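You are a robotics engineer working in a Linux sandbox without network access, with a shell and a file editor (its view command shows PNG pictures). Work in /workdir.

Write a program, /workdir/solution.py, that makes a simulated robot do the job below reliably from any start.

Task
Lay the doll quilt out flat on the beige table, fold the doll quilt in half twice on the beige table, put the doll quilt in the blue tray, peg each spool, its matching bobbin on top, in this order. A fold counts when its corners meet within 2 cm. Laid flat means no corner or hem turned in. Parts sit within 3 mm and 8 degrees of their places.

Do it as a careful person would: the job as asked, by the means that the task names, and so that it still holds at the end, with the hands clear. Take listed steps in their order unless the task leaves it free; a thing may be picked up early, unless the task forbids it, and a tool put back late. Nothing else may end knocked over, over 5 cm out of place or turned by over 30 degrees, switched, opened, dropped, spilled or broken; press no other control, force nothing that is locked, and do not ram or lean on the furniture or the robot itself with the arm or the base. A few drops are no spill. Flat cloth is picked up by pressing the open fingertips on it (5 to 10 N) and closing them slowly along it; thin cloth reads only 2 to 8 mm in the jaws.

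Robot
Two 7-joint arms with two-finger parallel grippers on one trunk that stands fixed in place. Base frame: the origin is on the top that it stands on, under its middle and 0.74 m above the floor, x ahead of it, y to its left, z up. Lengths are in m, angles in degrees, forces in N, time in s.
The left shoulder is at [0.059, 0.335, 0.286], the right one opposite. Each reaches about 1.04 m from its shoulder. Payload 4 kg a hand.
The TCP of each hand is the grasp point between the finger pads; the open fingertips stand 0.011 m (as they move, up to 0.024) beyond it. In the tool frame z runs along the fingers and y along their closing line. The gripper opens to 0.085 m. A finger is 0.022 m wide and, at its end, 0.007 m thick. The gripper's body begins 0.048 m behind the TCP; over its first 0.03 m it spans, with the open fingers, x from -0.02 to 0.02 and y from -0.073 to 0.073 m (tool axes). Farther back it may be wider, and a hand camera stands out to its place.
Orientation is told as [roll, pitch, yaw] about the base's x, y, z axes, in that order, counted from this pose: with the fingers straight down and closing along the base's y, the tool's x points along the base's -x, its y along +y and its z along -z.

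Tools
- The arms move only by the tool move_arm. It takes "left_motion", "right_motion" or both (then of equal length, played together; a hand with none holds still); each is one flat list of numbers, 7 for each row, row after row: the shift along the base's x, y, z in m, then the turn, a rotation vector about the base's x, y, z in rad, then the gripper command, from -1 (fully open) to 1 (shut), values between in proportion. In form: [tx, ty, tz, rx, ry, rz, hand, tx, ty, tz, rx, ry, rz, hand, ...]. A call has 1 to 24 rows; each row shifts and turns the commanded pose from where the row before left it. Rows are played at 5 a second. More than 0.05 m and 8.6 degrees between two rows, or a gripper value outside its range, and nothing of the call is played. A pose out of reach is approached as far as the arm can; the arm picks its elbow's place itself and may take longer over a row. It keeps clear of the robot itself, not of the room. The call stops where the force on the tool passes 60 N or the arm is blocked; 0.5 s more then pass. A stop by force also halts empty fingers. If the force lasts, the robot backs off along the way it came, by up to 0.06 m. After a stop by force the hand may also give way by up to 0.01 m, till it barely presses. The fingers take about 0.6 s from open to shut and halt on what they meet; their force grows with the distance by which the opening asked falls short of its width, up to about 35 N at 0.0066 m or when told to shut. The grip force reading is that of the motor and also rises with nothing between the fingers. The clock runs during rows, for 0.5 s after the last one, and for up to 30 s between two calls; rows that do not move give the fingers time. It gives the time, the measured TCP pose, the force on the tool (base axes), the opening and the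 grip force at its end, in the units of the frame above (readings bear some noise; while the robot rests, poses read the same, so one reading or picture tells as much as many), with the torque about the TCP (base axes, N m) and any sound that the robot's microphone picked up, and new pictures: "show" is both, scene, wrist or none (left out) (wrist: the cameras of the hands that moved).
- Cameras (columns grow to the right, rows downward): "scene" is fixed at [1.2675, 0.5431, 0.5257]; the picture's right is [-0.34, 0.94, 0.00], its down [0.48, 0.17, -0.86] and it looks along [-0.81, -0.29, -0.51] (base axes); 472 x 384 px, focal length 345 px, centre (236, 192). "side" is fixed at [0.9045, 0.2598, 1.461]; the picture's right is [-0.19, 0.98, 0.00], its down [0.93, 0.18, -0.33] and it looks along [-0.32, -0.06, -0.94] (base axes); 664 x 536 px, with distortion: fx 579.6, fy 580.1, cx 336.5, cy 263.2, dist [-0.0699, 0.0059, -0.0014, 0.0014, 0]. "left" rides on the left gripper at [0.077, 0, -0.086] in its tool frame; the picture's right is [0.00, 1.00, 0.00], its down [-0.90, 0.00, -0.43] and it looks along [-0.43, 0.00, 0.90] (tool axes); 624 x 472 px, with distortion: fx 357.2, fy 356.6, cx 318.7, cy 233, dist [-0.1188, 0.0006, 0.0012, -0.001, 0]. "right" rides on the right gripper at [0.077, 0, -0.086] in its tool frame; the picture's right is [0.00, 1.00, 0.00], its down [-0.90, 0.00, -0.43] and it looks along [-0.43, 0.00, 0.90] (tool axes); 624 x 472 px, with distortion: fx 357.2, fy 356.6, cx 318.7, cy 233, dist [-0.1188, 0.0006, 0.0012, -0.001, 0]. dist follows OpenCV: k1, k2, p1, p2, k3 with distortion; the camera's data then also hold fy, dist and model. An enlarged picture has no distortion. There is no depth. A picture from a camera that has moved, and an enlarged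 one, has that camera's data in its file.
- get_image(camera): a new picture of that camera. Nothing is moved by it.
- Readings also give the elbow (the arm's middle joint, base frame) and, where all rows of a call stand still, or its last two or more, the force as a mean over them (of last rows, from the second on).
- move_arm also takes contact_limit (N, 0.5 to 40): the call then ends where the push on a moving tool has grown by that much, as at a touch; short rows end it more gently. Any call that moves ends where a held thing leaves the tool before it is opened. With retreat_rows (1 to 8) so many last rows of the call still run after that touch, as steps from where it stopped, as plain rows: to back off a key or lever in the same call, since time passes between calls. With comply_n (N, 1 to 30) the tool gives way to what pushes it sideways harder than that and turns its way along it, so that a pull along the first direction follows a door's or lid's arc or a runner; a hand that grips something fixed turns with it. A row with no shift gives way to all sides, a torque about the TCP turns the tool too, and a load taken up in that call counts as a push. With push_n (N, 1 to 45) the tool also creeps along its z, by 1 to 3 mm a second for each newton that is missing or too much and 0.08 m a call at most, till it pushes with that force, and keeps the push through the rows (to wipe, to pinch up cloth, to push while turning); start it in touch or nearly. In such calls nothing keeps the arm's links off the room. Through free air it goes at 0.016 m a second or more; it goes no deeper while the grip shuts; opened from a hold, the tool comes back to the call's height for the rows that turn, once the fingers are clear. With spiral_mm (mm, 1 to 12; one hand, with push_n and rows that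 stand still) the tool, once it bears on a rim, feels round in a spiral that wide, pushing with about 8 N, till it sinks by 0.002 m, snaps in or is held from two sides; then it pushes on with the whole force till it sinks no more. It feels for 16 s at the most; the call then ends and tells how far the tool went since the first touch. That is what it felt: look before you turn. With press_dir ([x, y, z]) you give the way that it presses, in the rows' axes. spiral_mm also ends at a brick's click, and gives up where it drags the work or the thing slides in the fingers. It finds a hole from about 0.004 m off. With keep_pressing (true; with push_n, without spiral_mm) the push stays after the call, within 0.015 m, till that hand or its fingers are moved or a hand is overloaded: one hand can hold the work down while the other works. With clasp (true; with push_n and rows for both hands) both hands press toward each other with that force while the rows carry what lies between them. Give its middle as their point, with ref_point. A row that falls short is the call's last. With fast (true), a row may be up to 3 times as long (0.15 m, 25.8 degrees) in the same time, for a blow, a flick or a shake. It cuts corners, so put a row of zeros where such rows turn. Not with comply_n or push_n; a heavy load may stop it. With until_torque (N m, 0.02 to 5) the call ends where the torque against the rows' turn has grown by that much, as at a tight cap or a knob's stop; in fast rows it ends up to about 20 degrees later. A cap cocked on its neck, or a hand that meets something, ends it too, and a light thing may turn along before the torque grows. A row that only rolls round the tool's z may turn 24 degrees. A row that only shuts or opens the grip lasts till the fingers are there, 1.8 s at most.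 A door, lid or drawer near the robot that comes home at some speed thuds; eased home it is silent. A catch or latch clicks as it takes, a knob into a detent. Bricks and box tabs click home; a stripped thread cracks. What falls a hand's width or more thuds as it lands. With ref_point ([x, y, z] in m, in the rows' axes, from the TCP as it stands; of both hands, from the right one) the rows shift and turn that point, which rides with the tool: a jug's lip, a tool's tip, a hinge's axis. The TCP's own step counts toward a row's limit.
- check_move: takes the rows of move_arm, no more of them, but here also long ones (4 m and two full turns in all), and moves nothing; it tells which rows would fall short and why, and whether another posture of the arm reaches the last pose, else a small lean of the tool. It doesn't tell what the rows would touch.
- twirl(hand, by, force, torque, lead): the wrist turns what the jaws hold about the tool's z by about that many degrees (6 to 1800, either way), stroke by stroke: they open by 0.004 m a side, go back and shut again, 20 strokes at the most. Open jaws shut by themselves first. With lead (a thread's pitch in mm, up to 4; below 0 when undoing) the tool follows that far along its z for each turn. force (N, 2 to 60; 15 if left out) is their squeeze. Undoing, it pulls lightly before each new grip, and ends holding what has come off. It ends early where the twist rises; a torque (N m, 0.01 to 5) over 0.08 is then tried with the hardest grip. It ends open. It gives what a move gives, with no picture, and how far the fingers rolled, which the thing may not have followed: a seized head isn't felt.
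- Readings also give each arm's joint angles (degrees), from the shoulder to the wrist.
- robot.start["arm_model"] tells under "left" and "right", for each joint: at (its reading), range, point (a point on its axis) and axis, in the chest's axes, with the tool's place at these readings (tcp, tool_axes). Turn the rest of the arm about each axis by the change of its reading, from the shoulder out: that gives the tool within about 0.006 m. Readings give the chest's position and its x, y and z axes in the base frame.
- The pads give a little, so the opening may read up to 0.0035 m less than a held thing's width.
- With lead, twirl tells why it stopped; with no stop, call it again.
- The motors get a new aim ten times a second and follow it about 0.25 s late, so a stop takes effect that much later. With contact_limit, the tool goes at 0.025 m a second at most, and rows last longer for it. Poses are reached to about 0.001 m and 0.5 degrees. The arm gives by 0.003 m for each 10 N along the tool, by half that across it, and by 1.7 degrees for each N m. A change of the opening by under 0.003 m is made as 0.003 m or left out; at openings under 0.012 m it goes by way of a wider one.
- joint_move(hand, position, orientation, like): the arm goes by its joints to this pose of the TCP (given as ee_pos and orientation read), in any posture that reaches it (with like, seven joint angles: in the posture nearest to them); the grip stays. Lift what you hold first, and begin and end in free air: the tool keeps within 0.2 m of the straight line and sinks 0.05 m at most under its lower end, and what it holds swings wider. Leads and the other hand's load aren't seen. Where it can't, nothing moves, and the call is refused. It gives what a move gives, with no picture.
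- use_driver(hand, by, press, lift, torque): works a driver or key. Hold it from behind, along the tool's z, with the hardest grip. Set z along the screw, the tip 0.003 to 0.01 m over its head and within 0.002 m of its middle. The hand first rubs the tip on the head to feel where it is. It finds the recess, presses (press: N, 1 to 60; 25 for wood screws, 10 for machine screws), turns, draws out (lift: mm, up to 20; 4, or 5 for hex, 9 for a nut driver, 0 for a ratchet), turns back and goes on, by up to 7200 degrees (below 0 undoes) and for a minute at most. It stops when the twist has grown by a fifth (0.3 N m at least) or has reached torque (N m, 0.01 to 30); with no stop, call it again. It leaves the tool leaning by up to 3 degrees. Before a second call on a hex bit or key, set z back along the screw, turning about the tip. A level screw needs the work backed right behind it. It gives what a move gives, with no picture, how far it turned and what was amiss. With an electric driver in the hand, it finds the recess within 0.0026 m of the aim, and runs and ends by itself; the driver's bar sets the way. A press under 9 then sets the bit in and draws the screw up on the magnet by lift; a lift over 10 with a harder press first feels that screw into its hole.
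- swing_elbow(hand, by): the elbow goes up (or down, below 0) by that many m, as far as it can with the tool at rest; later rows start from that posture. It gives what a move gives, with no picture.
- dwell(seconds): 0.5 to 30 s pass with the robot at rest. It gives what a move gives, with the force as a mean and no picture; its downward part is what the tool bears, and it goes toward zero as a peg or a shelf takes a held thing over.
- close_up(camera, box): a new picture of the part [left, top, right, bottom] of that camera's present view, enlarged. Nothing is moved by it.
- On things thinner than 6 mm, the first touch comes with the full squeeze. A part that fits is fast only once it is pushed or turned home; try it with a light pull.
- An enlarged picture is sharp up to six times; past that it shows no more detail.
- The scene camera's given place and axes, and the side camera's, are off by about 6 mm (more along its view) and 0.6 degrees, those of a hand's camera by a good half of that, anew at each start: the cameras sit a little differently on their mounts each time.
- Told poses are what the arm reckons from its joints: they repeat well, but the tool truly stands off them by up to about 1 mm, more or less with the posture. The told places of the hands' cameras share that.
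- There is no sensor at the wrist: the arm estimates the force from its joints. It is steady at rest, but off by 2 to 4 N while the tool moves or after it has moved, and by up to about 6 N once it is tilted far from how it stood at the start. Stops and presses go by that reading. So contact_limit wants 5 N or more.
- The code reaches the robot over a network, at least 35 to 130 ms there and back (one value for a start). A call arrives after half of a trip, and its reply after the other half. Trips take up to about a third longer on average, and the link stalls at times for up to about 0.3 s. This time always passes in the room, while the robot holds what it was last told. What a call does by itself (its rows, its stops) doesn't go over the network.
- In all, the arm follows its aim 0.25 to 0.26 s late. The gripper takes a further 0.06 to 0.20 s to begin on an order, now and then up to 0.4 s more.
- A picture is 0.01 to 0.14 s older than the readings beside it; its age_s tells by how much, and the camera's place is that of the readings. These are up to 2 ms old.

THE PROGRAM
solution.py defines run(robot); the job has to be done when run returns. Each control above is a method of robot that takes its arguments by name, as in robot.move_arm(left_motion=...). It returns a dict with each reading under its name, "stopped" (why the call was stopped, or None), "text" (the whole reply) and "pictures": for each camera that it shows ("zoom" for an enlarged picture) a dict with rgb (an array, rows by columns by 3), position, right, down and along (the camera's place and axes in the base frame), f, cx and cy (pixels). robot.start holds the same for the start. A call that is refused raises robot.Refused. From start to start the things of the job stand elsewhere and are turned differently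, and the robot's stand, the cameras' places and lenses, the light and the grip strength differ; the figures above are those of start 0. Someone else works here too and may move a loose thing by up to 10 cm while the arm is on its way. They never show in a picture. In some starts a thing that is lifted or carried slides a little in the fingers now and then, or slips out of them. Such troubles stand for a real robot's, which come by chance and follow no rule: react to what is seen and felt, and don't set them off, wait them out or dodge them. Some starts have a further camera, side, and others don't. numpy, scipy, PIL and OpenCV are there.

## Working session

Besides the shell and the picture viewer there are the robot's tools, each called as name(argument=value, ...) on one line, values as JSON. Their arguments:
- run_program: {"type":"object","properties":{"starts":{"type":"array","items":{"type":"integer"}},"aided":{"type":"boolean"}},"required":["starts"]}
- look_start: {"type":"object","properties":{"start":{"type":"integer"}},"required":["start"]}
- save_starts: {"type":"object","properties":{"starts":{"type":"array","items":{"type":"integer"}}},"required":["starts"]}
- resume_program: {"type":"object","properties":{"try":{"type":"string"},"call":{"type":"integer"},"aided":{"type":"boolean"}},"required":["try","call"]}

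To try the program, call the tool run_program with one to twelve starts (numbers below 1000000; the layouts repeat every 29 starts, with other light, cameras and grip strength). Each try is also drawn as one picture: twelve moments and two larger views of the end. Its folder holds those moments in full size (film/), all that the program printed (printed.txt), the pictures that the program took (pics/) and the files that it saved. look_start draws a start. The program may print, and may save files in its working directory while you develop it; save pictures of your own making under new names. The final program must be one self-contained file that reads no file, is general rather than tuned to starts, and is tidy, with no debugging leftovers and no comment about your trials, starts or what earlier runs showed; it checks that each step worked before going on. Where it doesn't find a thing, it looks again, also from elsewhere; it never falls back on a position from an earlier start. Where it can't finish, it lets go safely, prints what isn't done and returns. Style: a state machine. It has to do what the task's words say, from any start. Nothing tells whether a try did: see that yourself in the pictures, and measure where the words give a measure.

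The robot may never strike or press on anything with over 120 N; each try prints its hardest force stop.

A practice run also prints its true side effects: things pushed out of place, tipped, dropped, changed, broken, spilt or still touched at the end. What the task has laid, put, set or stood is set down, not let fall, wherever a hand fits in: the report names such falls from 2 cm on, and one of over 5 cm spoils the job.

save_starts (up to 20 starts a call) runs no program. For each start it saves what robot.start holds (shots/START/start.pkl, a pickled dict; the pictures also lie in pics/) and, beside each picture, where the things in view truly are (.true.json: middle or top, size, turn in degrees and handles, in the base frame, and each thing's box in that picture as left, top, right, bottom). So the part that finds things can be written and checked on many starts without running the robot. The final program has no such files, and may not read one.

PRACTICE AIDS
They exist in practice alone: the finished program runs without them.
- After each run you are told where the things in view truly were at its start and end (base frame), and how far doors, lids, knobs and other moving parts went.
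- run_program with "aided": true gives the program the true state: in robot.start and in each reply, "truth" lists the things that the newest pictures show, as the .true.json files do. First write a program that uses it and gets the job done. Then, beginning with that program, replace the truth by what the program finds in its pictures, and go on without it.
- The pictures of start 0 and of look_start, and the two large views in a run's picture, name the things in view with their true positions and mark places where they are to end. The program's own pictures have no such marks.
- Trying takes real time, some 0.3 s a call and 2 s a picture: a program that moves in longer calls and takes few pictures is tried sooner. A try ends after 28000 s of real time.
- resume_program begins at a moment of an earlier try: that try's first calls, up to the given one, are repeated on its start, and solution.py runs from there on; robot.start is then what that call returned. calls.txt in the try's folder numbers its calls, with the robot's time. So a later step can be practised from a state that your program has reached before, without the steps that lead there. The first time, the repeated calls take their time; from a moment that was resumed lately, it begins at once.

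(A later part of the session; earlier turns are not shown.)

```bash
cd /workdir && cat src/f_cloth.py
```

```text
# ---------------------------------------------------------------------------- handling the quilt

@dataclass
class Pinch:
    """Where open fingertips press on the cloth, and how the hand shifts while they close."""
    xy: np.ndarray
    yaw: float
    lean: float
    width: float
    shift: tuple = (0.0, 0.0)


def stance(hand, direction, span):
    """The yaw and lean of one of two hands side by side, the left one toward the direction.

    Hands that are close lean apart, to keep their wrists clear of each other.
    """
    return direction + 180, np.interp(span, [0.13, 0.22], [9.0, 0.0]) * (-1 if hand == "left" else 1)


def pair(middle, z, direction, span, **way):
    """Way points for both hands side by side."""
    ways = {}
    for hand, side in zip(HANDS, (1, -1)):
        yaw, lean = stance(hand, direction, span)
        ways[hand] = dict(p=at(middle + side * span / 2 * along(direction), z), yaw=yaw,
                          tilt="reach" if span > 0.22 or z > 0.26 else leaning(yaw, lean)) | way
    return ways


def by_faces(tip, toward, pitch, gap=0.0, lean=0.0):
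    """The way point of a hand that takes cloth by its two faces.

    The fingers are pitched toward a direction, one of them above the other; tip is the lower one's.
    """
    axes = tool_axes(0.0, pitch * along(toward)) @ tool_axes(0.0).T @ tool_axes(toward + 90, leaning(toward + 90, lean))
    yaw, tilt = attitude(axes)
    return dict(p=tip - axes @ [0, np.sign(pitch) * gap / 2, tip_reach(gap)], yaw=yaw, tilt=tilt, gap=gap)


def all_in_reach(hand, ways):
    return all(in_reach(hand, way["p"], way["yaw"], way["tilt"]) for way in ways)


class QuiltHandler:
    """Looks at, spreads, folds and carries the quilt.

    Cloth is always lifted clear and then drawn over the table as it is lowered, so that it
    comes to lie straight behind the hands. One layer is pinched up from above. Several layers
    would shift on each other that way, so they are slid over the table's front edge and taken
    by their faces.
    """

    HELD_GAP = 0.0009
    OVERHANG = 0.021
    PITCH = 45.0
    SCOOP = ((0.0, -0.027), (0.0, -0.016), (-0.005, -0.008), (-0.007, 0.0), (-0.003, 0.008), (0.002, 0.012))

    def __init__(self, arms, eyes, scene):
        self.arms, self.eyes, self.scene = arms, eyes, scene
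        self.area = None
        self.untouched = False
        self.drawn = np.zeros(2)

    def look(self):
        """Finds the quilt's whole outline from above, with more pictures where one doesn't do."""
        scene = self.scene
        near = self.area.centre if scene.quilt is None else scene.quilt.centre
        spots = [self.area.centre + u * U + v * V for u, v in ((0, 0), (0.27, 0.1), (-0.3, -0.05), (0.27, -0.12))]
        hand = "left" if near @ U > self.area.centre @ U + 0.12 or near @ U < self.area.centre @ U - 0.15 else "right"
        aim, views = near, []
        for _ in range(5):
            self.arms.park(HANDS[hand == "left"])
            offset, height = (0.11, 0.51) if hand == "right" else (0.0, 0.42)
            views.append(self.eyes.look_down(hand, aim - offset * U, height, TABLE_YAW + 180))
            scene.note_furniture(views[-1])
            quilt = find_quilt(views, near, scene)
            if quilt is not None and not len(quilt.hidden):
                scene.quilt, self.untouched = quilt, True
                show(quilt)  #DBG
                return quilt
            if quilt is None:
                hand, near, views = "left", spots[0], []
                spots.append(spots.pop(0))
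            aim = near if quilt is None else 0.7 * quilt.hidden[len(quilt.hidden) // 2] + 0.3 * quilt.centre
        raise Mishap("the whole quilt doesn't show")

    def feasible(self, pinches):
        """Gives each pinch the least lean that its hand can take there; tells whether all have one."""
        obstacles = self.scene.obstacles(cloth=False)
        for hand, pinch in pinches.items():
            for lean in sorted(pinch.lean + np.arange(-30, 31, 2), key=lambda lean: abs(lean - pinch.lean)):
                tilt = leaning(pinch.yaw, lean)
                if (all(in_reach(hand, at(pinch.xy, z), pinch.yaw, tilt) for z in (0.02, 0.12))
                        and clearance(at(pinch.xy, 0.022), tool_axes(pinch.yaw, tilt), pinch.width, obstacles) > 0.005):
                    pinch.lean = lean
                    break
            else:
                return False
        return True

    def touch(self, pinches, quilt):
        """Sets the open fingertips on the cloth, after a closer look at each spot."""
        arms, self.untouched = self.arms, False
        ways = {h: [dict(p=at(p.xy, 0.10), yaw=p.yaw, tilt=leaning(p.yaw, p.lean), gap=p.width)] for h, p in pinches.items()}
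        if len(pinches) == 2:
            apart = pinches["left"].xy - pinches["right"].xy
            aside = unit(apart) * max(0.32 - norm(apart), 0.0) / 2
            for hand, side in zip(HANDS, (1, -1)):
                ways[hand].insert(0, dict(ways[hand][0], p=at(pinches[hand].xy + side * aside, 0.17)))
        else:
            (hand, only), = pinches.items()
            arms.park(HANDS[hand == "left"])
            ways[hand].insert(0, dict(ways[hand][0], p=at(only.xy, 0.17)))
        arms.move(ways)
        for hand, pinch in pinches.items():
            if norm(arms.pos(hand) - at(pinch.xy, 0.10)) > 0.006:
                raise Mishap("the %s hand doesn't get to the quilt" % hand)
            if quilt is None: continue  #DBG
            drift = quilt.drift(self.eyes.look(hand), pinch.xy)
            if drift is not None:
                pinch.xy = pinch.xy + drift
            elif not quilt.still_at(self.eyes.last, pinch.xy):
                raise Mishap("the quilt has moved")
        arms.move({h: [dict(p=at(p.xy, 0.036), yaw=p.yaw, tilt=leaning(p.yaw, p.lean))] for h, p in pinches.items()})
        arms.move({h: [dict(p=at(p.xy, 0.005))] for h, p in pinches.items()}, step=0.005, contact_limit=6)
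        mark('touch', arms)  #DBG

    def pinch(self, pinches, quilt, push=7):
        """Presses the open fingertips on the cloth and closes them along it."""
        arms = self.arms
        self.touch(pinches, quilt)
        arms.play({h: [[*np.divide(p.shift, 4), 0, 0, 0, 0, grip] for grip in np.linspace(arms.grip[h], 1, 5)[1:]]
                   + [[0, 0, 0, 0, 0, 0, 1]] for h, p in pinches.items()}, push_n=push)
        mark('closed', arms)  #DBG
        self.check_grip(pinches)

    def check_grip(self, hands):
        for hand in hands:
            if self.arms.gap(hand) < self.HELD_GAP:
                raise Mishap("the %s hand has no cloth" % hand)

    def carry(self, pairs, step=0.045):
        self.arms.move({h: [ways[h] for ways in pairs] for h in HANDS}, step=step)
        mark('carried', self.arms)  #DBG
        self.check_grip(HANDS)

    def held_pair(self):
        """The middle between the hands, and the direction and distance from the right one to the left."""
        left, right = (self.arms.pos(h)[:2] for h in HANDS)
        return (left + right) / 2, heading(left - right), norm(left - right)

    def release(self, hands, gap):
        """Opens the fingers and draws them out of the cloth, the two hands away from each other."""
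        arms = self.arms
        arms.set_gap(hands, gap)
        out = {h: arms.pos(h) - 0.05 * arms.axes(h)[:, 2] for h in hands}
        ways = {h: [dict(p=p), dict(p=at(p, max(p[2], 0.13)))] for h, p in out.items()}
        if len(hands) == 2:
            middle, direction, span = self.held_pair()
            for hand, way in pair(middle, 0.2, direction, max(span, 0.32)).items():
                ways[hand].append(dict(p=way["p"], tilt="reach"))
        while arms.move(ways, may_stop=True) and "left the tool" in arms.read["stopped"]:
            pass
        mark('released', arms)  #DBG

    def put_down(self):
        """After a mishap, lowers whatever cloth is still held onto the work area and lets go."""
        arms, area = self.arms, self.area
        shut = [h for h in HANDS if arms.grip[h] > 0.99]
        if any(arms.gap(h) >= self.HELD_GAP and arms.pos(h)[2] > 0.06 for h in shut):
            middle, direction, span = self.held_pair()
            high = 0.39
            path = [(area.centre + 0.06 * V, high), (area.centre + 0.03 * V, 0.2), (area.centre - 0.1 * V, 0.05)]
            if len(shut) == 2:
                pairs = [pair(middle, high, direction, span)] + [pair(xy, z, area.angle, span) for xy, z in path]
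                ways = {h: [ways[h] for ways in pairs] for h in HANDS}
            else:
                ways = {h: [dict(p=at(xy, z), tilt="reach") for xy, z in [(arms.pos(h), high)] + path] for h in shut}
            arms.move(ways, may_stop=True)
            self.scene.quilt = None
        if shut:
            self.release(shut, 0.04)

    def drape(self, quilt, skip):
        """Lifts the quilt by a corner, or the likeliest thing to one, and draws it out along its diagonal."""
        arms, hand = self.arms, "left"
        merit = (np.minimum(quilt.turn, 90) / 90 + quilt.is_hem + 4 * np.linalg.norm(quilt.outline - quilt.centre, axis=1))
        choices = []
        for i in np.argsort(-merit):
            if len(choices) <= skip and all(norm(quilt.outline[i] - c.xy) > 0.05 for c in choices):
                inward = quilt.inward_at(i)
                options = [Pinch(quilt.outline[i] + 0.05 * inward, heading(inward) + turn, 0.0, 0.05) for turn in (0, 180)]
                choices += [p for p in options if self.feasible({hand: p})][:1]
        if not choices:
            raise Mishap("no edge of the quilt is in reach")
        log('DRAPE', skip, round(choices[-1].xy @ U, 3), round(choices[-1].xy @ V, 3))  #DBG
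        self.pinch({hand: choices[-1]}, quilt)
        forward = -unit(self.area.axes.sum(0))
        ways = [dict(p=at(self.area.centre + d * forward, z), yaw=heading(forward) - 90, tilt="reach")
                for d, z in ((-0.28, 0.48), (-0.23, 0.34), (0.12, 0.07), (0.21, 0.04))]
        arms.go(hand, dict(p=at(arms.pos(hand), 0.12)), dict(p=at((arms.pos(hand)[:2] + quilt.centre) / 2, 0.36), tilt="reach"), ways[0])
        mark('hanging', arms)  #DBG
        self.check_grip([hand])
        arms.go(hand, *ways[1:], step=0.035)
        self.release([hand], 0.05)
        self.scene.quilt, self.drawn = None, forward
        return True

    def edge_pinches(self, edge, inset, depth, width):
        """A pinch across an edge near each of its ends, or None if the hands can't get there."""
        for give in ((0, 0), (0.025, 0), (0, 0.025), (0.05, 0), (0, 0.05)):
            spots = edge.spots(inset + give[0], inset + give[1])
            if abs(wrap(heading(spots[0] - spots[1]) - TABLE_YAW - 35)) > 90:
                spots.reverse()
            apart = spots[0] - spots[1]
            pinches = {h: Pinch(xy + depth * edge.inward, *stance(h, heading(apart), norm(apart)), width, width / 2 * edge.inward)
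                       for h, xy in zip(HANDS, spots)}
            if norm(apart) > 0.18 and self.feasible(pinches):
                return pinches
        return None

    def spread(self, quilt, edges, turn_over=False):
        """Lifts the quilt by the best of these edges, pulls that taut and lays it down square.

        The best is a long hem that trailed when the quilt was last laid down.
        """
        def merit(edge, pinches):
            return min(norm(pinches["left"].xy - pinches["right"].xy), 0.28) + 0.14 * edge.hem + 0.03 * edge.inward @ self.drawn

        grasps = [(edge, pinches) for edge in edges for pinches in [self.edge_pinches(edge, 0.024, 0.034, 0.05)] if pinches]
        if not grasps:
            return False
        edge, pinches = max(grasps, key=lambda grasp: merit(*grasp))
        log('SPREAD', round(edge.length, 3), round(edge.hem, 2), [(round(p.xy @ U, 3), round(p.xy @ V, 3), p.lean) for p in pinches.values()])  #DBG
        self.pinch(pinches, quilt)
        arms, area = self.arms, self.area
        middle, direction, span = self.held_pair()
        forward = np.sign(edge.inward @ across(along(direction))) * (1 if turn_over else -1) * area.axes[1]
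        centre = area.centre + np.clip((middle - quilt.centre) @ along(direction), -0.03, 0.03) * area.axes[0]
        arms.move({h: [dict(p=at(arms.pos(h), 0.12))] for h in HANDS})
        self.carry([pair((middle + quilt.centre) / 2, 0.3, direction, span),
                    pair(centre - 0.08 * forward, 0.39, (direction + area.angle) / 2, span),
                    pair(centre - 0.16 * forward, 0.39, area.angle, span)])
        taut = pair(centre - 0.16 * forward, 0.39, area.angle, max(span, 0.37))
        arms.move({h: [dict(p=taut[h]["p"])] for h in HANDS}, step=0.004, contact_limit=5)
        log('stretch', round(span, 3), round(self.held_pair()[2], 3))  #DBG
        self.check_grip(HANDS)
        span = max(span, self.held_pair()[2] - 0.008)
        self.carry([pair(centre + d * forward, z, area.angle, span) for d, z in
                    ((-0.21, 0.35), (-0.18, 0.29), (0.03, 0.10), (0.145, 0.07), (0.11, 0.033))], step=0.03)
        if not turn_over:
            arms.move({h: [dict(p=at(arms.pos(h), 0.015))] for h in HANDS}, step=0.005, contact_limit=5)
            arms.play({h: [[*(0.045 * forward + outward * 0.004 * area.axes[0]) / 4, 0, 0, 0, 0, grip]
                           for grip in np.linspace(1, grip_command(0.05), 5)[1:]] for h, outward in zip(HANDS, (1, -1))}, push_n=5)
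        self.release(HANDS, 0.05)
        self.scene.quilt, self.drawn = None, forward
        return True

    def wipe_out(self, quilt):
        """Turns out a corner that lies over: the shut fingertips slide under it, lift it over and press it down."""
        arms, flap = self.arms, quilt.corner_gaps.max()
        corner = quilt.corners[quilt.corner_gaps.argmax()]
        inward = unit(quilt.centre - corner)
        for hand, turn in product(HANDS[::-1], (0, 180)):
            spot = Pinch(corner + 0.011 * inward, heading(inward) + turn, 0.0, 0.0)
            if self.feasible({hand: spot}) and abs(spot.lean) < 5:
                break
        else:
            return False
        log('WIPE', hand, turn, quilt.corner_gaps.round(3))  #DBG
        arc = [(2 * flap + 0.02, 0.03), (2 * flap + 0.02, 0.003), (1.8 * flap, 0.003), (1.5 * flap, 0.55 * flap),
               (flap, 0.7 * flap), (-0.008, 0.55 * flap)]
        ways = [dict(p=at(spot.xy + d * inward, z + tip_reach(0.0))) for d, z in arc]
        self.untouched = False
        arms.park(HANDS[hand == "left"])
        arms.travel(hand, ways[0]["p"], spot.yaw, leaning(spot.yaw, spot.lean), gap=0.0)
        arms.go(hand, *ways[1:], step=0.006)
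        arms.go(hand, dict(p=at(arms.pos(hand), 0.01)), step=0.005, contact_limit=5)
        mark('wiped', arms)  #DBG
        arms.go(hand, dict(p=at(arms.pos(hand), 0.1)))
        return True

    def smooth(self, quilt):
        """Presses on a whole hem and drags the quilt by it, which draws out the rucks behind."""
        arms, area = self.arms, self.area
        hems = [edge for edge in quilt.edges if edge.hem > 0.85 and edge.length > 0.29 and abs(edge.inward @ area.axes[1]) > 0.8]
        drags = []
        for edge in hems:
            spots = self.edge_pinches(edge, 0.035, 0.024, 0.02)
            forward = -np.sign(edge.inward @ area.axes[1]) * area.axes[1]
            lead = (edge.points.mean(0) - area.centre) @ forward
            if spots and lead < QUILT_SIDE / 2 + 0.03:
                drags.append((np.ptp(edge.depths) + 0.2 * lead, edge, spots, forward, lead))
        if not drags:
            return False
        _, edge, spots, forward, lead = min(drags, key=lambda drag: drag[0])
        log('SMOOTH', round(lead, 3), forward @ V)  #DBG
        self.touch(spots, quilt)
        middle, _, span = self.held_pair()
        aside = (middle - area.centre) @ area.axes[0] - np.clip((edge.points.mean(0) - area.centre) @ area.axes[0], -0.03, 0.03)
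        goal = area.centre + (max(QUILT_SIDE / 2, lead + np.clip(0.5 * (1 - quilt.share), 0.045, 0.09)) - 0.024) * forward + aside * area.axes[0]
        arms.play({h: [[*(way["p"] - arms.pos(h))[:2] / 7, 0, 0, 0, 0, arms.grip[h]]] * 7
                   for h, way in pair(goal, 0.0, area.angle, span + 0.008).items()}, push_n=5)
        self.release(HANDS, 0.02)
        self.scene.quilt = None
        return True

    @property
    def lane(self):
        """How far along the table the folded quilt's middle has to lie to pass by the tray."""
        return max(float((self.scene.tray.rim(0.01) @ U).max()) + QUILT_SIDE / 4 + 0.035, 0.3)

    def first_fold_pinches(self, quilt):
        """A pinch at either end of the quilt's middle line across the table, or None if the hands can't get there."""
        ends = quilt.corners.reshape(2, 2, 2).mean(1)
        direction = heading(ends[0] - ends[1])
        pinches = {h: Pinch(end - side * 0.0165 * along(direction), direction, 0.0, 0.05) for h, end, side in zip(HANDS, ends, (1, -1))}
        return pinches if self.feasible(pinches) else None

    def fold_once(self, quilt):
        """Lifts the flat quilt along its middle and lays the two halves down on each other, square to the front edge."""
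        self.pinch(self.first_fold_pinches(quilt), quilt)
        middle, direction, span = self.held_pair()
        goal, angle = (self.lane - 0.07) * U + (FRONT_EDGE + QUILT_SIDE / 2 + 0.04) * V, heading(V)
        self.carry([pair(middle, 0.05, direction, span, yaw=direction), pair(middle + 0.04 * U, 0.2, direction, span, yaw=direction)]
                   + [pair(goal + behind * U, z, angle, span, yaw=angle) for behind, z in
                      PAR.get('path1', ((0.21, 0.20), (0.18, 0.15), (0.07, 0.05), (0.03, 0.035), (0.0, 0.035)))], step=0.03)
        self.release(HANDS, 0.05)
        self.scene.quilt = None

    def press_on(self, quilt, spot):
        """Sets the right hand's open fingertips on the folded quilt; gives the spot as a closer look found it."""
        pinch = Pinch(spot, quilt.box.angle + 90, 0.0, FULL_GAP)
        if not self.feasible({"right": pinch}):
            raise Mishap("the right hand can't get onto the quilt")
        self.touch({"right": pinch}, quilt)
        return pinch.xy

    def slide(self, shift, turn=0.0):
        """Slides all layers together under the pressing fingertips, then lifts the hand off."""
        arms, count = self.arms, 2 + int(max(norm(shift) / 0.012, abs(turn) / 3))
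        arms.play({"right": [[*shift / count, 0, 0, 0, np.radians(turn) / count, -1]] * count}, push_n=5)
        mark('slid', arms)  #DBG
        arms.go("right", dict(p=at(arms.pos("right"), 0.1)))

    def lined_up(self, quilt):
        """Whether the folded quilt lies in the lane, square to the front edge."""
        box = quilt.box
        return abs(box.angle - TABLE_YAW) < 5 and -0.025 < box.centre @ U - self.lane < 0.03

    def line_up(self, quilt):
        box = quilt.box
        spot = self.press_on(quilt, box.centre)
        self.slide((self.lane - spot @ U) * U, TABLE_YAW - box.angle)

    def take_front_end(self, quilt, aside):
        """Slides the folded quilt's front end over the table's edge and takes it by its faces, so far aside of its middle.

        Gives the fingertips' place, the hand's sideways lean, and the quilt's corners once it is slid.
        """
        arms, corners, inward = self.arms, quilt.corners, quilt.box.axes[1]
        end = corners[2:].mean(0)
        spot = end + 0.075 * inward
        found = self.press_on(quilt, spot)
        shift = inward * (FRONT_EDGE - self.OVERHANG - (end + found - spot) @ V) / (inward @ V)
        self.slide(shift)
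        drift = quilt.drift(self.eyes.look("right"), spot, shift + found - spot)
        if drift is None:
            raise Mishap("the quilt didn't slide along")
        moved = shift + found - spot + drift
        edge = ((end + moved) @ U + aside) * U + FRONT_EDGE * V

        def way(inside, z, gap=FULL_GAP):
            return by_faces(at(edge + (inside - 0.008 * np.sin(np.radians(lean))) * V, z), heading(V), self.PITCH, gap, lean)

        for lean in range(0, 31, 3):
            under = [way(-0.055, 0.04), way(-0.05, 0.0), way(-0.03, -0.028), way(-0.012, -0.028)]
            if all_in_reach("right", under):
                break
        log('TAKE lean', lean, 'lane', round(self.lane, 3), 'edge u', round(edge @ U, 3), 'end v', round((end + moved) @ V, 4))  #DBG
        try:
            arms.go("right", *under)
            mark('under', arms)  #DBG
            arms.go("right", *[way(*place) for place in self.SCOOP], step=0.005)
        except Mishap:
            arms.go("right", way(-0.05, -0.01), way(-0.055, 0.06), may_stop=True)
            raise
        arms.go("right", *[way(*self.SCOOP[-1], gap) for gap in (0.07, 0.055, 0.04, 0.028, 0.016, 0.008, 0.0, 0.0)])
        mark('shut', arms)  #DBG
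        self.check_grip(["right"])
        return arms.pos("right") + tip_reach(0.0) * arms.axes("right")[:, 2], lean, corners + moved

    def swing(self, ways, step=0.025):
        self.arms.go("right", *ways, step=step)
        mark('swung', self.arms)  #DBG
        self.check_grip(["right"])

    def draw_out(self, tip, toward, pitch, rise=0.006):
        """Raises the upper finger and draws the lower one out from under the end of the cloth."""
        arms, away = self.arms, -np.sign(pitch) * along(toward)
        arms.go("right", *[by_faces(tip, toward, pitch, gap) for gap in (0.014, 0.026, 0.026)])
        mark('open', arms)  #DBG
        arms.go("right", *[by_faces(tip + at(d * away, z), toward, pitch, 0.026) for d, z in ((0.028, rise), (0.04, 0.07))], step=0.015)
        mark('out', arms)  #DBG
        self.scene.quilt = None

    def fold_twice(self, quilt):
        """Turns the strip's front half over like a page, its open corner onto the far one.

        The cloth is kept slack and hangs straight below the hand; pulled taut, its sides would sag.
        """
        start, lean, corners = self.take_front_end(quilt, PAR.get('aside', 0.004))
        far, near, inward = corners[0], corners[3], quilt.box.axes[1]
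        goal = start[:2] + far - near - 2 * ((start[:2] - near) @ inward) * inward + PAR.get('o2', 0.0) * V
        log('TURN far', (far @ np.c_[U, V]).round(4), 'near', (near @ np.c_[U, V]).round(4), 'goal', (goal[:2] @ np.c_[U, V]).round(4))  #DBG
        page = PAR.get('page', ((0.1, 0.055, 35), (0.25, 0.1, 20), (0.45, 0.145, 5), (0.56, 0.148, -5), (0.68, 0.125, -15), (0.8, 0.088, -25),
                (0.9, 0.052, -35), (0.96, 0.028, -45), (1.0, 0.018, -45)))
        ways = [by_faces(at(start[:2] + share * (goal - start[:2]), z), heading(V), pitch, lean=lean * (1 - share)) for share, z, pitch in page]
        self.swing(ways)
        self.draw_out(at(goal, page[-1][1]), heading(V), page[-1][2])

    def hang(self, quilt):
        """Lifts the packet by its second fold till its layers hang straight; gives the spot below it."""
        start, lean, _ = self.take_front_end(quilt, 0.0)
        length = QUILT_SIDE / 2 - self.OVERHANG
        tail = start[:2] + length * V
        self.swing([by_faces(at(tail - length * np.cos(angle) * V, start[2] + (length + 0.01) * np.sin(angle)), heading(V),
                             min(90 - np.degrees(angle), self.PITCH), lean=lean) for angle in np.radians([20, 40, 60, 75])]
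                   + [by_faces(at(tail - 0.02 * V, 0.222), heading(V), 0)], step=0.03)
        return tail

    def square_up(self, quilt):
        """Hangs the packet, so that corners that were turned in fall out, and draws it down onto the table again."""
        goal = (self.hang(quilt) @ U) * U + (FRONT_EDGE + 0.045) * V
        path = PAR.get('path2', ((0.23, 0.215, 20), (0.23, 0.17, 30), (0.19, 0.135, 30), (0.12, 0.085, 35), (0.06, 0.045, 40), (0.025, 0.025, 45), (0.0, 0.014, 45)))
        self.swing([by_faces(at(goal + behind * V, z), heading(V), pitch) for behind, z, pitch in path])
        self.draw_out(at(goal, path[-1][1]), heading(V), path[-1][2])

    def stow(self, quilt):
        """Draws the hanging packet over the tray's rim and down into the tray, square with the walls."""
        tray = self.scene.tray
        square = (tray.angle - TABLE_YAW + 45) % 90 - 45
        path = PAR.get('path3', ((0.145, 0.215, 30), (0.145, 0.168, 30), (0.10, 0.158, 30), (0.05, 0.135, 35), (0.005, 0.10, 35),
                (-0.03, 0.068, 35), (-0.055, 0.046, 30), (-0.068, 0.034, 25)))
        for toward in TABLE_YAW + square + np.array([180, 90, 270]):
            lay = [by_faces(at(tray.centre + behind * along(toward), z), toward, pitch) for behind, z, pitch in path]
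            if all_in_reach("right", lay):
                break
        else:
            raise Mishap("the tray is out of reach")
        tail = self.hang(quilt)
        log('STOW toward', round(toward - TABLE_YAW), 'tray', (tray.centre @ np.c_[U, V]).round(3))  #DBG
        self.swing([by_faces(at((tail + tray.centre) / 2, 0.22), (heading(V) + toward) / 2, 10), lay[0]], step=0.035)
        self.swing(lay[1:])
        behind, z, pitch = path[-1]
        self.draw_out(at(tray.centre + behind * along(toward), z), toward, pitch, rise=0.03)
```

```bash
cd /workdir && cat src/h_job.py src/e_scene.py
```

```text
# ---------------------------------------------------------------------------- the job

class State(Enum):
    SURVEY = "find everything on the table"
    CLEAR = "clear the work area"
    FLATTEN = "lay the quilt out flat"
    FOLD_ONCE = "fold the quilt in half"
    FOLD_TWICE = "fold the quilt in half again"
    SQUARE_UP = "bring the folded quilt's corners together"
    STOW = "put the quilt in the tray"
    CHECK_TRAY = "see that the quilt lies folded in the tray"
    PEG = "peg the spools and bobbins"
    CHECK_PEGS = "see that the spools and bobbins sit on their pegs"
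    DONE = "nothing"


TRIES = {State.SURVEY: 12, State.CLEAR: 30, State.FLATTEN: 45, State.FOLD_ONCE: 14, State.FOLD_TWICE: 14,
         State.SQUARE_UP: 14, State.STOW: 14, State.CHECK_TRAY: 10, State.PEG: 30, State.CHECK_PEGS: 40}
PART_KEYS = [(colour, kind) for colour in ("orange", "teal") for kind in ("spool", "bobbin")]
SURVEY_SPOTS = [u * U + v * V for u, v in ((0.67, -0.27), (0.48, -0.22), (0.16, -0.2), (0.66, 0.08), (0.76, -0.36), (0.34, -0.1))]


class Job:
    """The state machine. Each state looks first, does one step and names the next state."""

    def __init__(self, robot):
        self.robot = robot
        self.arms = Arms(robot)
        self.eyes = Eyes(self.arms)
        self.scene = Scene()
        self.cloth = QuiltHandler(self.arms, self.eyes, self.scene)
        self.parts = PartHandler(self.arms, self.eyes, self.scene)
        self.moves = []

    def run(self, state=State.SURVEY):
        tries = dict(TRIES)
        while state is not State.DONE and tries[state] > 0:
            tries[state] -= 1
            enter(state)  #DBG
            try:
                state = getattr(self, state.name.lower())()
            except (Mishap, self.robot.Refused) as mishap:
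                print("%s: %s" % (state.value, mishap))
                log('MISHAP', mishap)  #DBG
                self.recover()
        self.withdraw()
        if state is not State.DONE:
            states = list(State)
            print("Not done: " + "; ".join(s.value for s in states[states.index(state):-1]))

    def recover(self):
        """Puts down whatever the hands hold, so that the step can begin afresh."""
        for _ in range(3):
            try:
                if self.parts.hold:
                    self.parts.check_grip()
                    self.parts.set_down(self.parts.free_spot(self.arms.pos(PartHandler.HAND)))
                self.cloth.put_down()
                return
            except (Mishap, self.robot.Refused):
                continue
        self.parts.hold = None

    def withdraw(self):
        for hand in HANDS:
            with suppress(Mishap, self.robot.Refused):
                self.arms.park(hand)

    def missing_parts(self):
        return [key for key in PART_KEYS if key not in self.scene.parts and key not in self.scene.pegged]

    def search(self, spots, enough):
        """Looks down on spot after spot, noting what shows, till there is enough."""
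        scene = self.scene
        self.arms.park("right")
        for spot in spots:
            if enough():
                return
            view = self.eyes.look_down("left", spot, 0.44, TABLE_YAW + 180 if spot @ U > 0.4 else None)
            scene.note_furniture(view)
            quilt = find_quilt([view], spot, scene)
            if quilt is not None and (scene.quilt is None or not len(quilt.hidden)):
                scene.quilt = quilt
            for part in find_parts(view, spot, 0.3):
                key = part.colour, part.kind
                doubtful = not part.upright and (key in scene.parts or quilt is not None and quilt.covers(part.top))
                if part.colour and key not in scene.pegged and not doubtful and not (key in scene.parts and scene.parts[key].upright):
                    scene.parts[key] = part
                    log('part', part, true_top(key))  #DBG

    def survey(self):
        scene = self.scene
        self.search(SURVEY_SPOTS, lambda: scene.tray and scene.stand and scene.quilt and not self.missing_parts())
        return State.CLEAR if scene.tray and scene.stand else State.SURVEY

    def in_the_way(self):
        """The parts that the quilt could sweep away or come to lie on."""
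        area, quilt = self.cloth.area, self.scene.quilt
        swept = Rect(area.centre, area.angle, (QUILT_SIDE, 2 * QUILT_SIDE))
        keys = []
        for key, part in self.scene.parts.items():
            margin = 0.05 if part.kind == "spool" else 0.033
            beside = quilt is not None and np.linalg.norm(quilt.outline - part.top[:2], axis=1).min() < margin
            if beside or swept.distance(part.top) < margin:
                keys.append(key)
        return swept, keys

    def clear(self):
        self.cloth.area = self.scene.work_area()
        log('area', self.cloth.area.centre @ U, self.cloth.area.centre @ V, self.cloth.area.angle)  #DBG
        self.search(SURVEY_SPOTS, lambda: not self.missing_parts())
        swept, keys = self.in_the_way()
        if not keys:
            return State.FLATTEN
        spot = self.parts.free_spot(self.scene.parts[keys[0]].top, swept)
        self.parts.pick(keys[0], spot)
        self.parts.set_down(spot)
        return State.CLEAR

    def flatten(self):
        quilt = self.cloth.look()
        if quilt.flat and self.cloth.first_fold_pinches(quilt):
            return State.FOLD_ONCE
        self.cloth.area = self.scene.work_area()
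        for name, move in self.flattening_moves(quilt):
            self.moves.append(name)
            if move():
                break
        return State.FLATTEN

    def since(self, *names):
        """The flattening moves tried since the last one of these names."""
        return list(takewhile(lambda name: name not in names, reversed(self.moves)))

    def flattening_moves(self, quilt):
        """The moves that could help, the gentlest first; those that were just tried in vain are left out."""
        cloth = self.cloth
        lying = self.since("spread", "turn over", "drape")
        lifts = self.since("drape").count("spread")
        hems = [edge for edge in quilt.edges if edge.hem > 0.6]
        if quilt.share > 0.92 and "smooth" in lying and quilt.corner_gaps.max() > CORNER_GAP:
            if lying.count("wipe") < 1 + (len(lying) > 2):
                yield "wipe", lambda: cloth.wipe_out(quilt)
            if quilt.corner_gaps.max() < 0.025 and quilt.is_hem.mean() > 0.93:
                yield "turn over", lambda: cloth.spread(quilt, hems, turn_over=True)
        if self.moves[-1:] != ["turn over"] and lying.count("smooth") < np.searchsorted([0.74, 0.88, 0.92], quilt.share):
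            yield "smooth", lambda: cloth.smooth(quilt)
        if lifts < (8 if quilt.share > 0.6 else 4):
            yield "spread", lambda: cloth.spread(quilt, quilt.edges if lifts < 2 else hems)
        yield "drape", lambda: cloth.drape(quilt, skip=self.moves.count("drape") // 2 % 3)

    def seen_quilt(self):
        """The quilt as it lies now, looked at again unless it was left alone since the last look."""
        return self.scene.quilt if self.cloth.untouched else self.cloth.look()

    def fold_once(self):
        self.moves = []
        quilt = self.seen_quilt()
        if not (quilt.flat and self.cloth.first_fold_pinches(quilt)):
            return State.FLATTEN
        self.cloth.fold_once(quilt)
        return State.FOLD_TWICE

    def fold_twice(self):
        quilt = self.cloth.look()
        if not quilt.folded(1):
            return State.FLATTEN
        if not self.cloth.lined_up(quilt):
            self.cloth.line_up(quilt)
            return State.FOLD_TWICE
        self.cloth.fold_twice(quilt)
        return State.SQUARE_UP

    def square_up(self):
        quilt = self.cloth.look()
        if not quilt.folded(2, slack=0.025):
            return State.FLATTEN
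        if not self.cloth.lined_up(quilt):
            self.cloth.line_up(quilt)
            return State.SQUARE_UP
        self.cloth.square_up(quilt)
        return State.STOW

    def stow(self):
        self.scene.note_furniture(self.eyes.look_down("right", self.scene.tray.centre + 0.07 * U, 0.42, TABLE_YAW + 180))
        quilt = self.cloth.look()
        if not quilt.folded(2):
            return State.FLATTEN
        if not self.cloth.lined_up(quilt):
            self.cloth.line_up(quilt)
            return State.STOW
        self.cloth.stow(quilt)
        return State.CHECK_TRAY

    def check_tray(self):
        self.arms.park("right")
        view = self.eyes.look_down("left", self.scene.tray.centre + 0.04 * V, 0.4)
        self.scene.note_furniture(view)
        quilt = self.scene.quilt = find_quilt([view], self.scene.tray.centre, self.scene)
        show(quilt)  #DBG
        inside = quilt is not None and self.scene.tray.distance(quilt.outline).max() < -0.008
        log('inside', quilt and self.scene.tray.distance(quilt.outline).max().round(3), quilt and quilt.folded(2, slack=0.005))  #DBG
        if PAR.get('noredo'): return State.PEG  #DBG
        return State.PEG if inside and quilt.folded(2, slack=0.005) else State.FLATTEN

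    def peg(self):
        scene, parts = self.scene, self.parts
        key = next(key for key in PART_KEYS if key not in scene.pegged)
        self.search(SURVEY_SPOTS, lambda: key in scene.parts)
        if key not in scene.parts:
            raise Mishap("the %s %s doesn't show" % key)
        if not scene.parts[key].upright:
            parts.stand_up(key, parts.free_spot(self.cloth.area.centre))
            return State.PEG
        index = PART_KEYS.index(key) // 2
        parts.pick(key, peg_places(scene.stand)[index])
        if parts.hold.part.upright and parts.peg(index):
            scene.pegged[key] = index
        else:
            parts.set_down(parts.free_spot(self.cloth.area.centre + 0.1 * U))
        return State.CHECK_PEGS

    def check_pegs(self):
        """Looks at the pile that was last added to, and at both once they are complete."""
        pegged = self.scene.pegged
        keys = [key for key in pegged if key[1] == "bobbin"] if len(pegged) == len(PART_KEYS) else list(pegged)[-1:]
        for key in keys:
            if not self.parts.seated(key, pegged[key]):
                print("the %s %s doesn't sit on its peg" % key)
                del pegged[key]
        return State.DONE if len(pegged) == len(PART_KEYS) else State.PEG


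def run(robot):
    Job(robot).run()


# ---------------------------------------------------------------------------- the scene

class Scene:
    """Where things were last seen."""

    def __init__(self):
        self.tray = self.stand = self.board = self.quilt = None
        self.parts = {}
        self.pegged = {}
        self.seen_from = {}

    def note_furniture(self, view):
        """Takes over the places that a view shows, where things have moved or it shows them better."""
        for name, find in (("tray", find_tray), ("stand", find_stand), ("board", find_board)):
            old, new = getattr(self, name), find(view)
            if new is None:
                continue
            distance = norm(view.origin - at(new.centre, 0.0))
            if old is not None:
                new.angle = old.angle + (new.angle - old.angle + 90) % 180 - 90
            if old is None or distance < self.seen_from[name] + 0.02 or norm(new.centre - old.centre) > 0.015:
                log(name, new.centre.round(4), new.angle, true_rect(dict(tray='blue tray', stand='peg stand', board='')[name]))  #DBG
                setattr(self, name, new)
                self.seen_from[name] = distance

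    def shows_things(self, view, points, rgb):
        """Which of these points on the table have the stand, the board or the tray before them."""
        covered = np.zeros(len(points), bool)
        for rect, top in ((self.stand, STAND_TOP), (self.board, BOARD_TOP), (self.tray, TRAY_RIM)):
            if rect is not None:
                raised = view.origin + (points - view.origin) * (1 - top / view.origin[2])
                within = np.minimum(rect.distance(points), rect.distance(raised)) < 0.01
                if rect is self.tray:
                    blue, hue = within & tray_blue(rgb), hsv(rgb)[0]
                    if blue.any():
                        blue &= hue < np.percentile(hue[blue], 30) + PATCH_HUE_GAP
                    within &= blue | (rect.distance(raised) > -0.012)
                covered |= within
        return covered

    def obstacles(self, without=None, cloth=True):
        """Points on everything that a hand has to keep clear of."""
        points = [part.body() for key, part in self.parts.items() if key != without]
        if self.tray is not None:
            points.append([at(xy, z) for xy in self.tray.rim(0.006) for z in (TRAY_RIM, TRAY_RIM / 2)])
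        if self.board is not None:
            rim = Rect(self.board.centre, self.board.angle, np.add(BOARD_SIZE, 0.012))
            points.append([at(xy, BOARD_TOP - 0.002) for xy in rim.grid(0.006)])
        if self.stand is not None:
            points.append([at(xy, STAND_TOP) for xy in self.stand.grid(0.006)])
            for index, xy in enumerate(peg_places(self.stand)):
                points.append([at(xy, z) for z in np.arange(PEG_TOP + 0.004, 0, -0.005)])
                if index in self.pegged.values():
                    points.append(Part("spool", None, at(xy, PEG_TOP - 0.006)).body())
        if cloth and self.quilt is not None:
            points.append([at(xy, 0.015) for xy in self.quilt.outline[::3]])
        return np.vstack([np.zeros((0, 3))] + [np.reshape(p, (-1, 3)) for p in points])

    def work_area(self):
        """A free square of the quilt's size on the table, as near as may be to where both hands reach best."""
        best = (SHOULDER["left"][:2] + SHOULDER["right"][:2]) / 2 + 0.38 * U - 0.14 * V
        fixed = np.vstack([rect.rim(0.01) for rect in (self.tray, self.stand, self.board) if rect is not None])

        def cost(area):
            room = Rect(area.centre, area.angle, (QUILT_SIDE, QUILT_SIDE + 0.06)).distance(fixed).min()
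            return norm(area.centre - best) + 0.003 * abs(area.angle - TABLE_YAW) - 2 * min(room, 0.035) - 6 * min(room, 0.01)

        return min((Rect(best + u * U + v * V, TABLE_YAW + turn, (QUILT_SIDE, QUILT_SIDE))
                    for u in np.arange(-0.06, 0.081, 0.005) for v in np.arange(-0.04, 0.161, 0.02)
                    for turn in (0, -10, 10, -20, 20)), key=cost)
```

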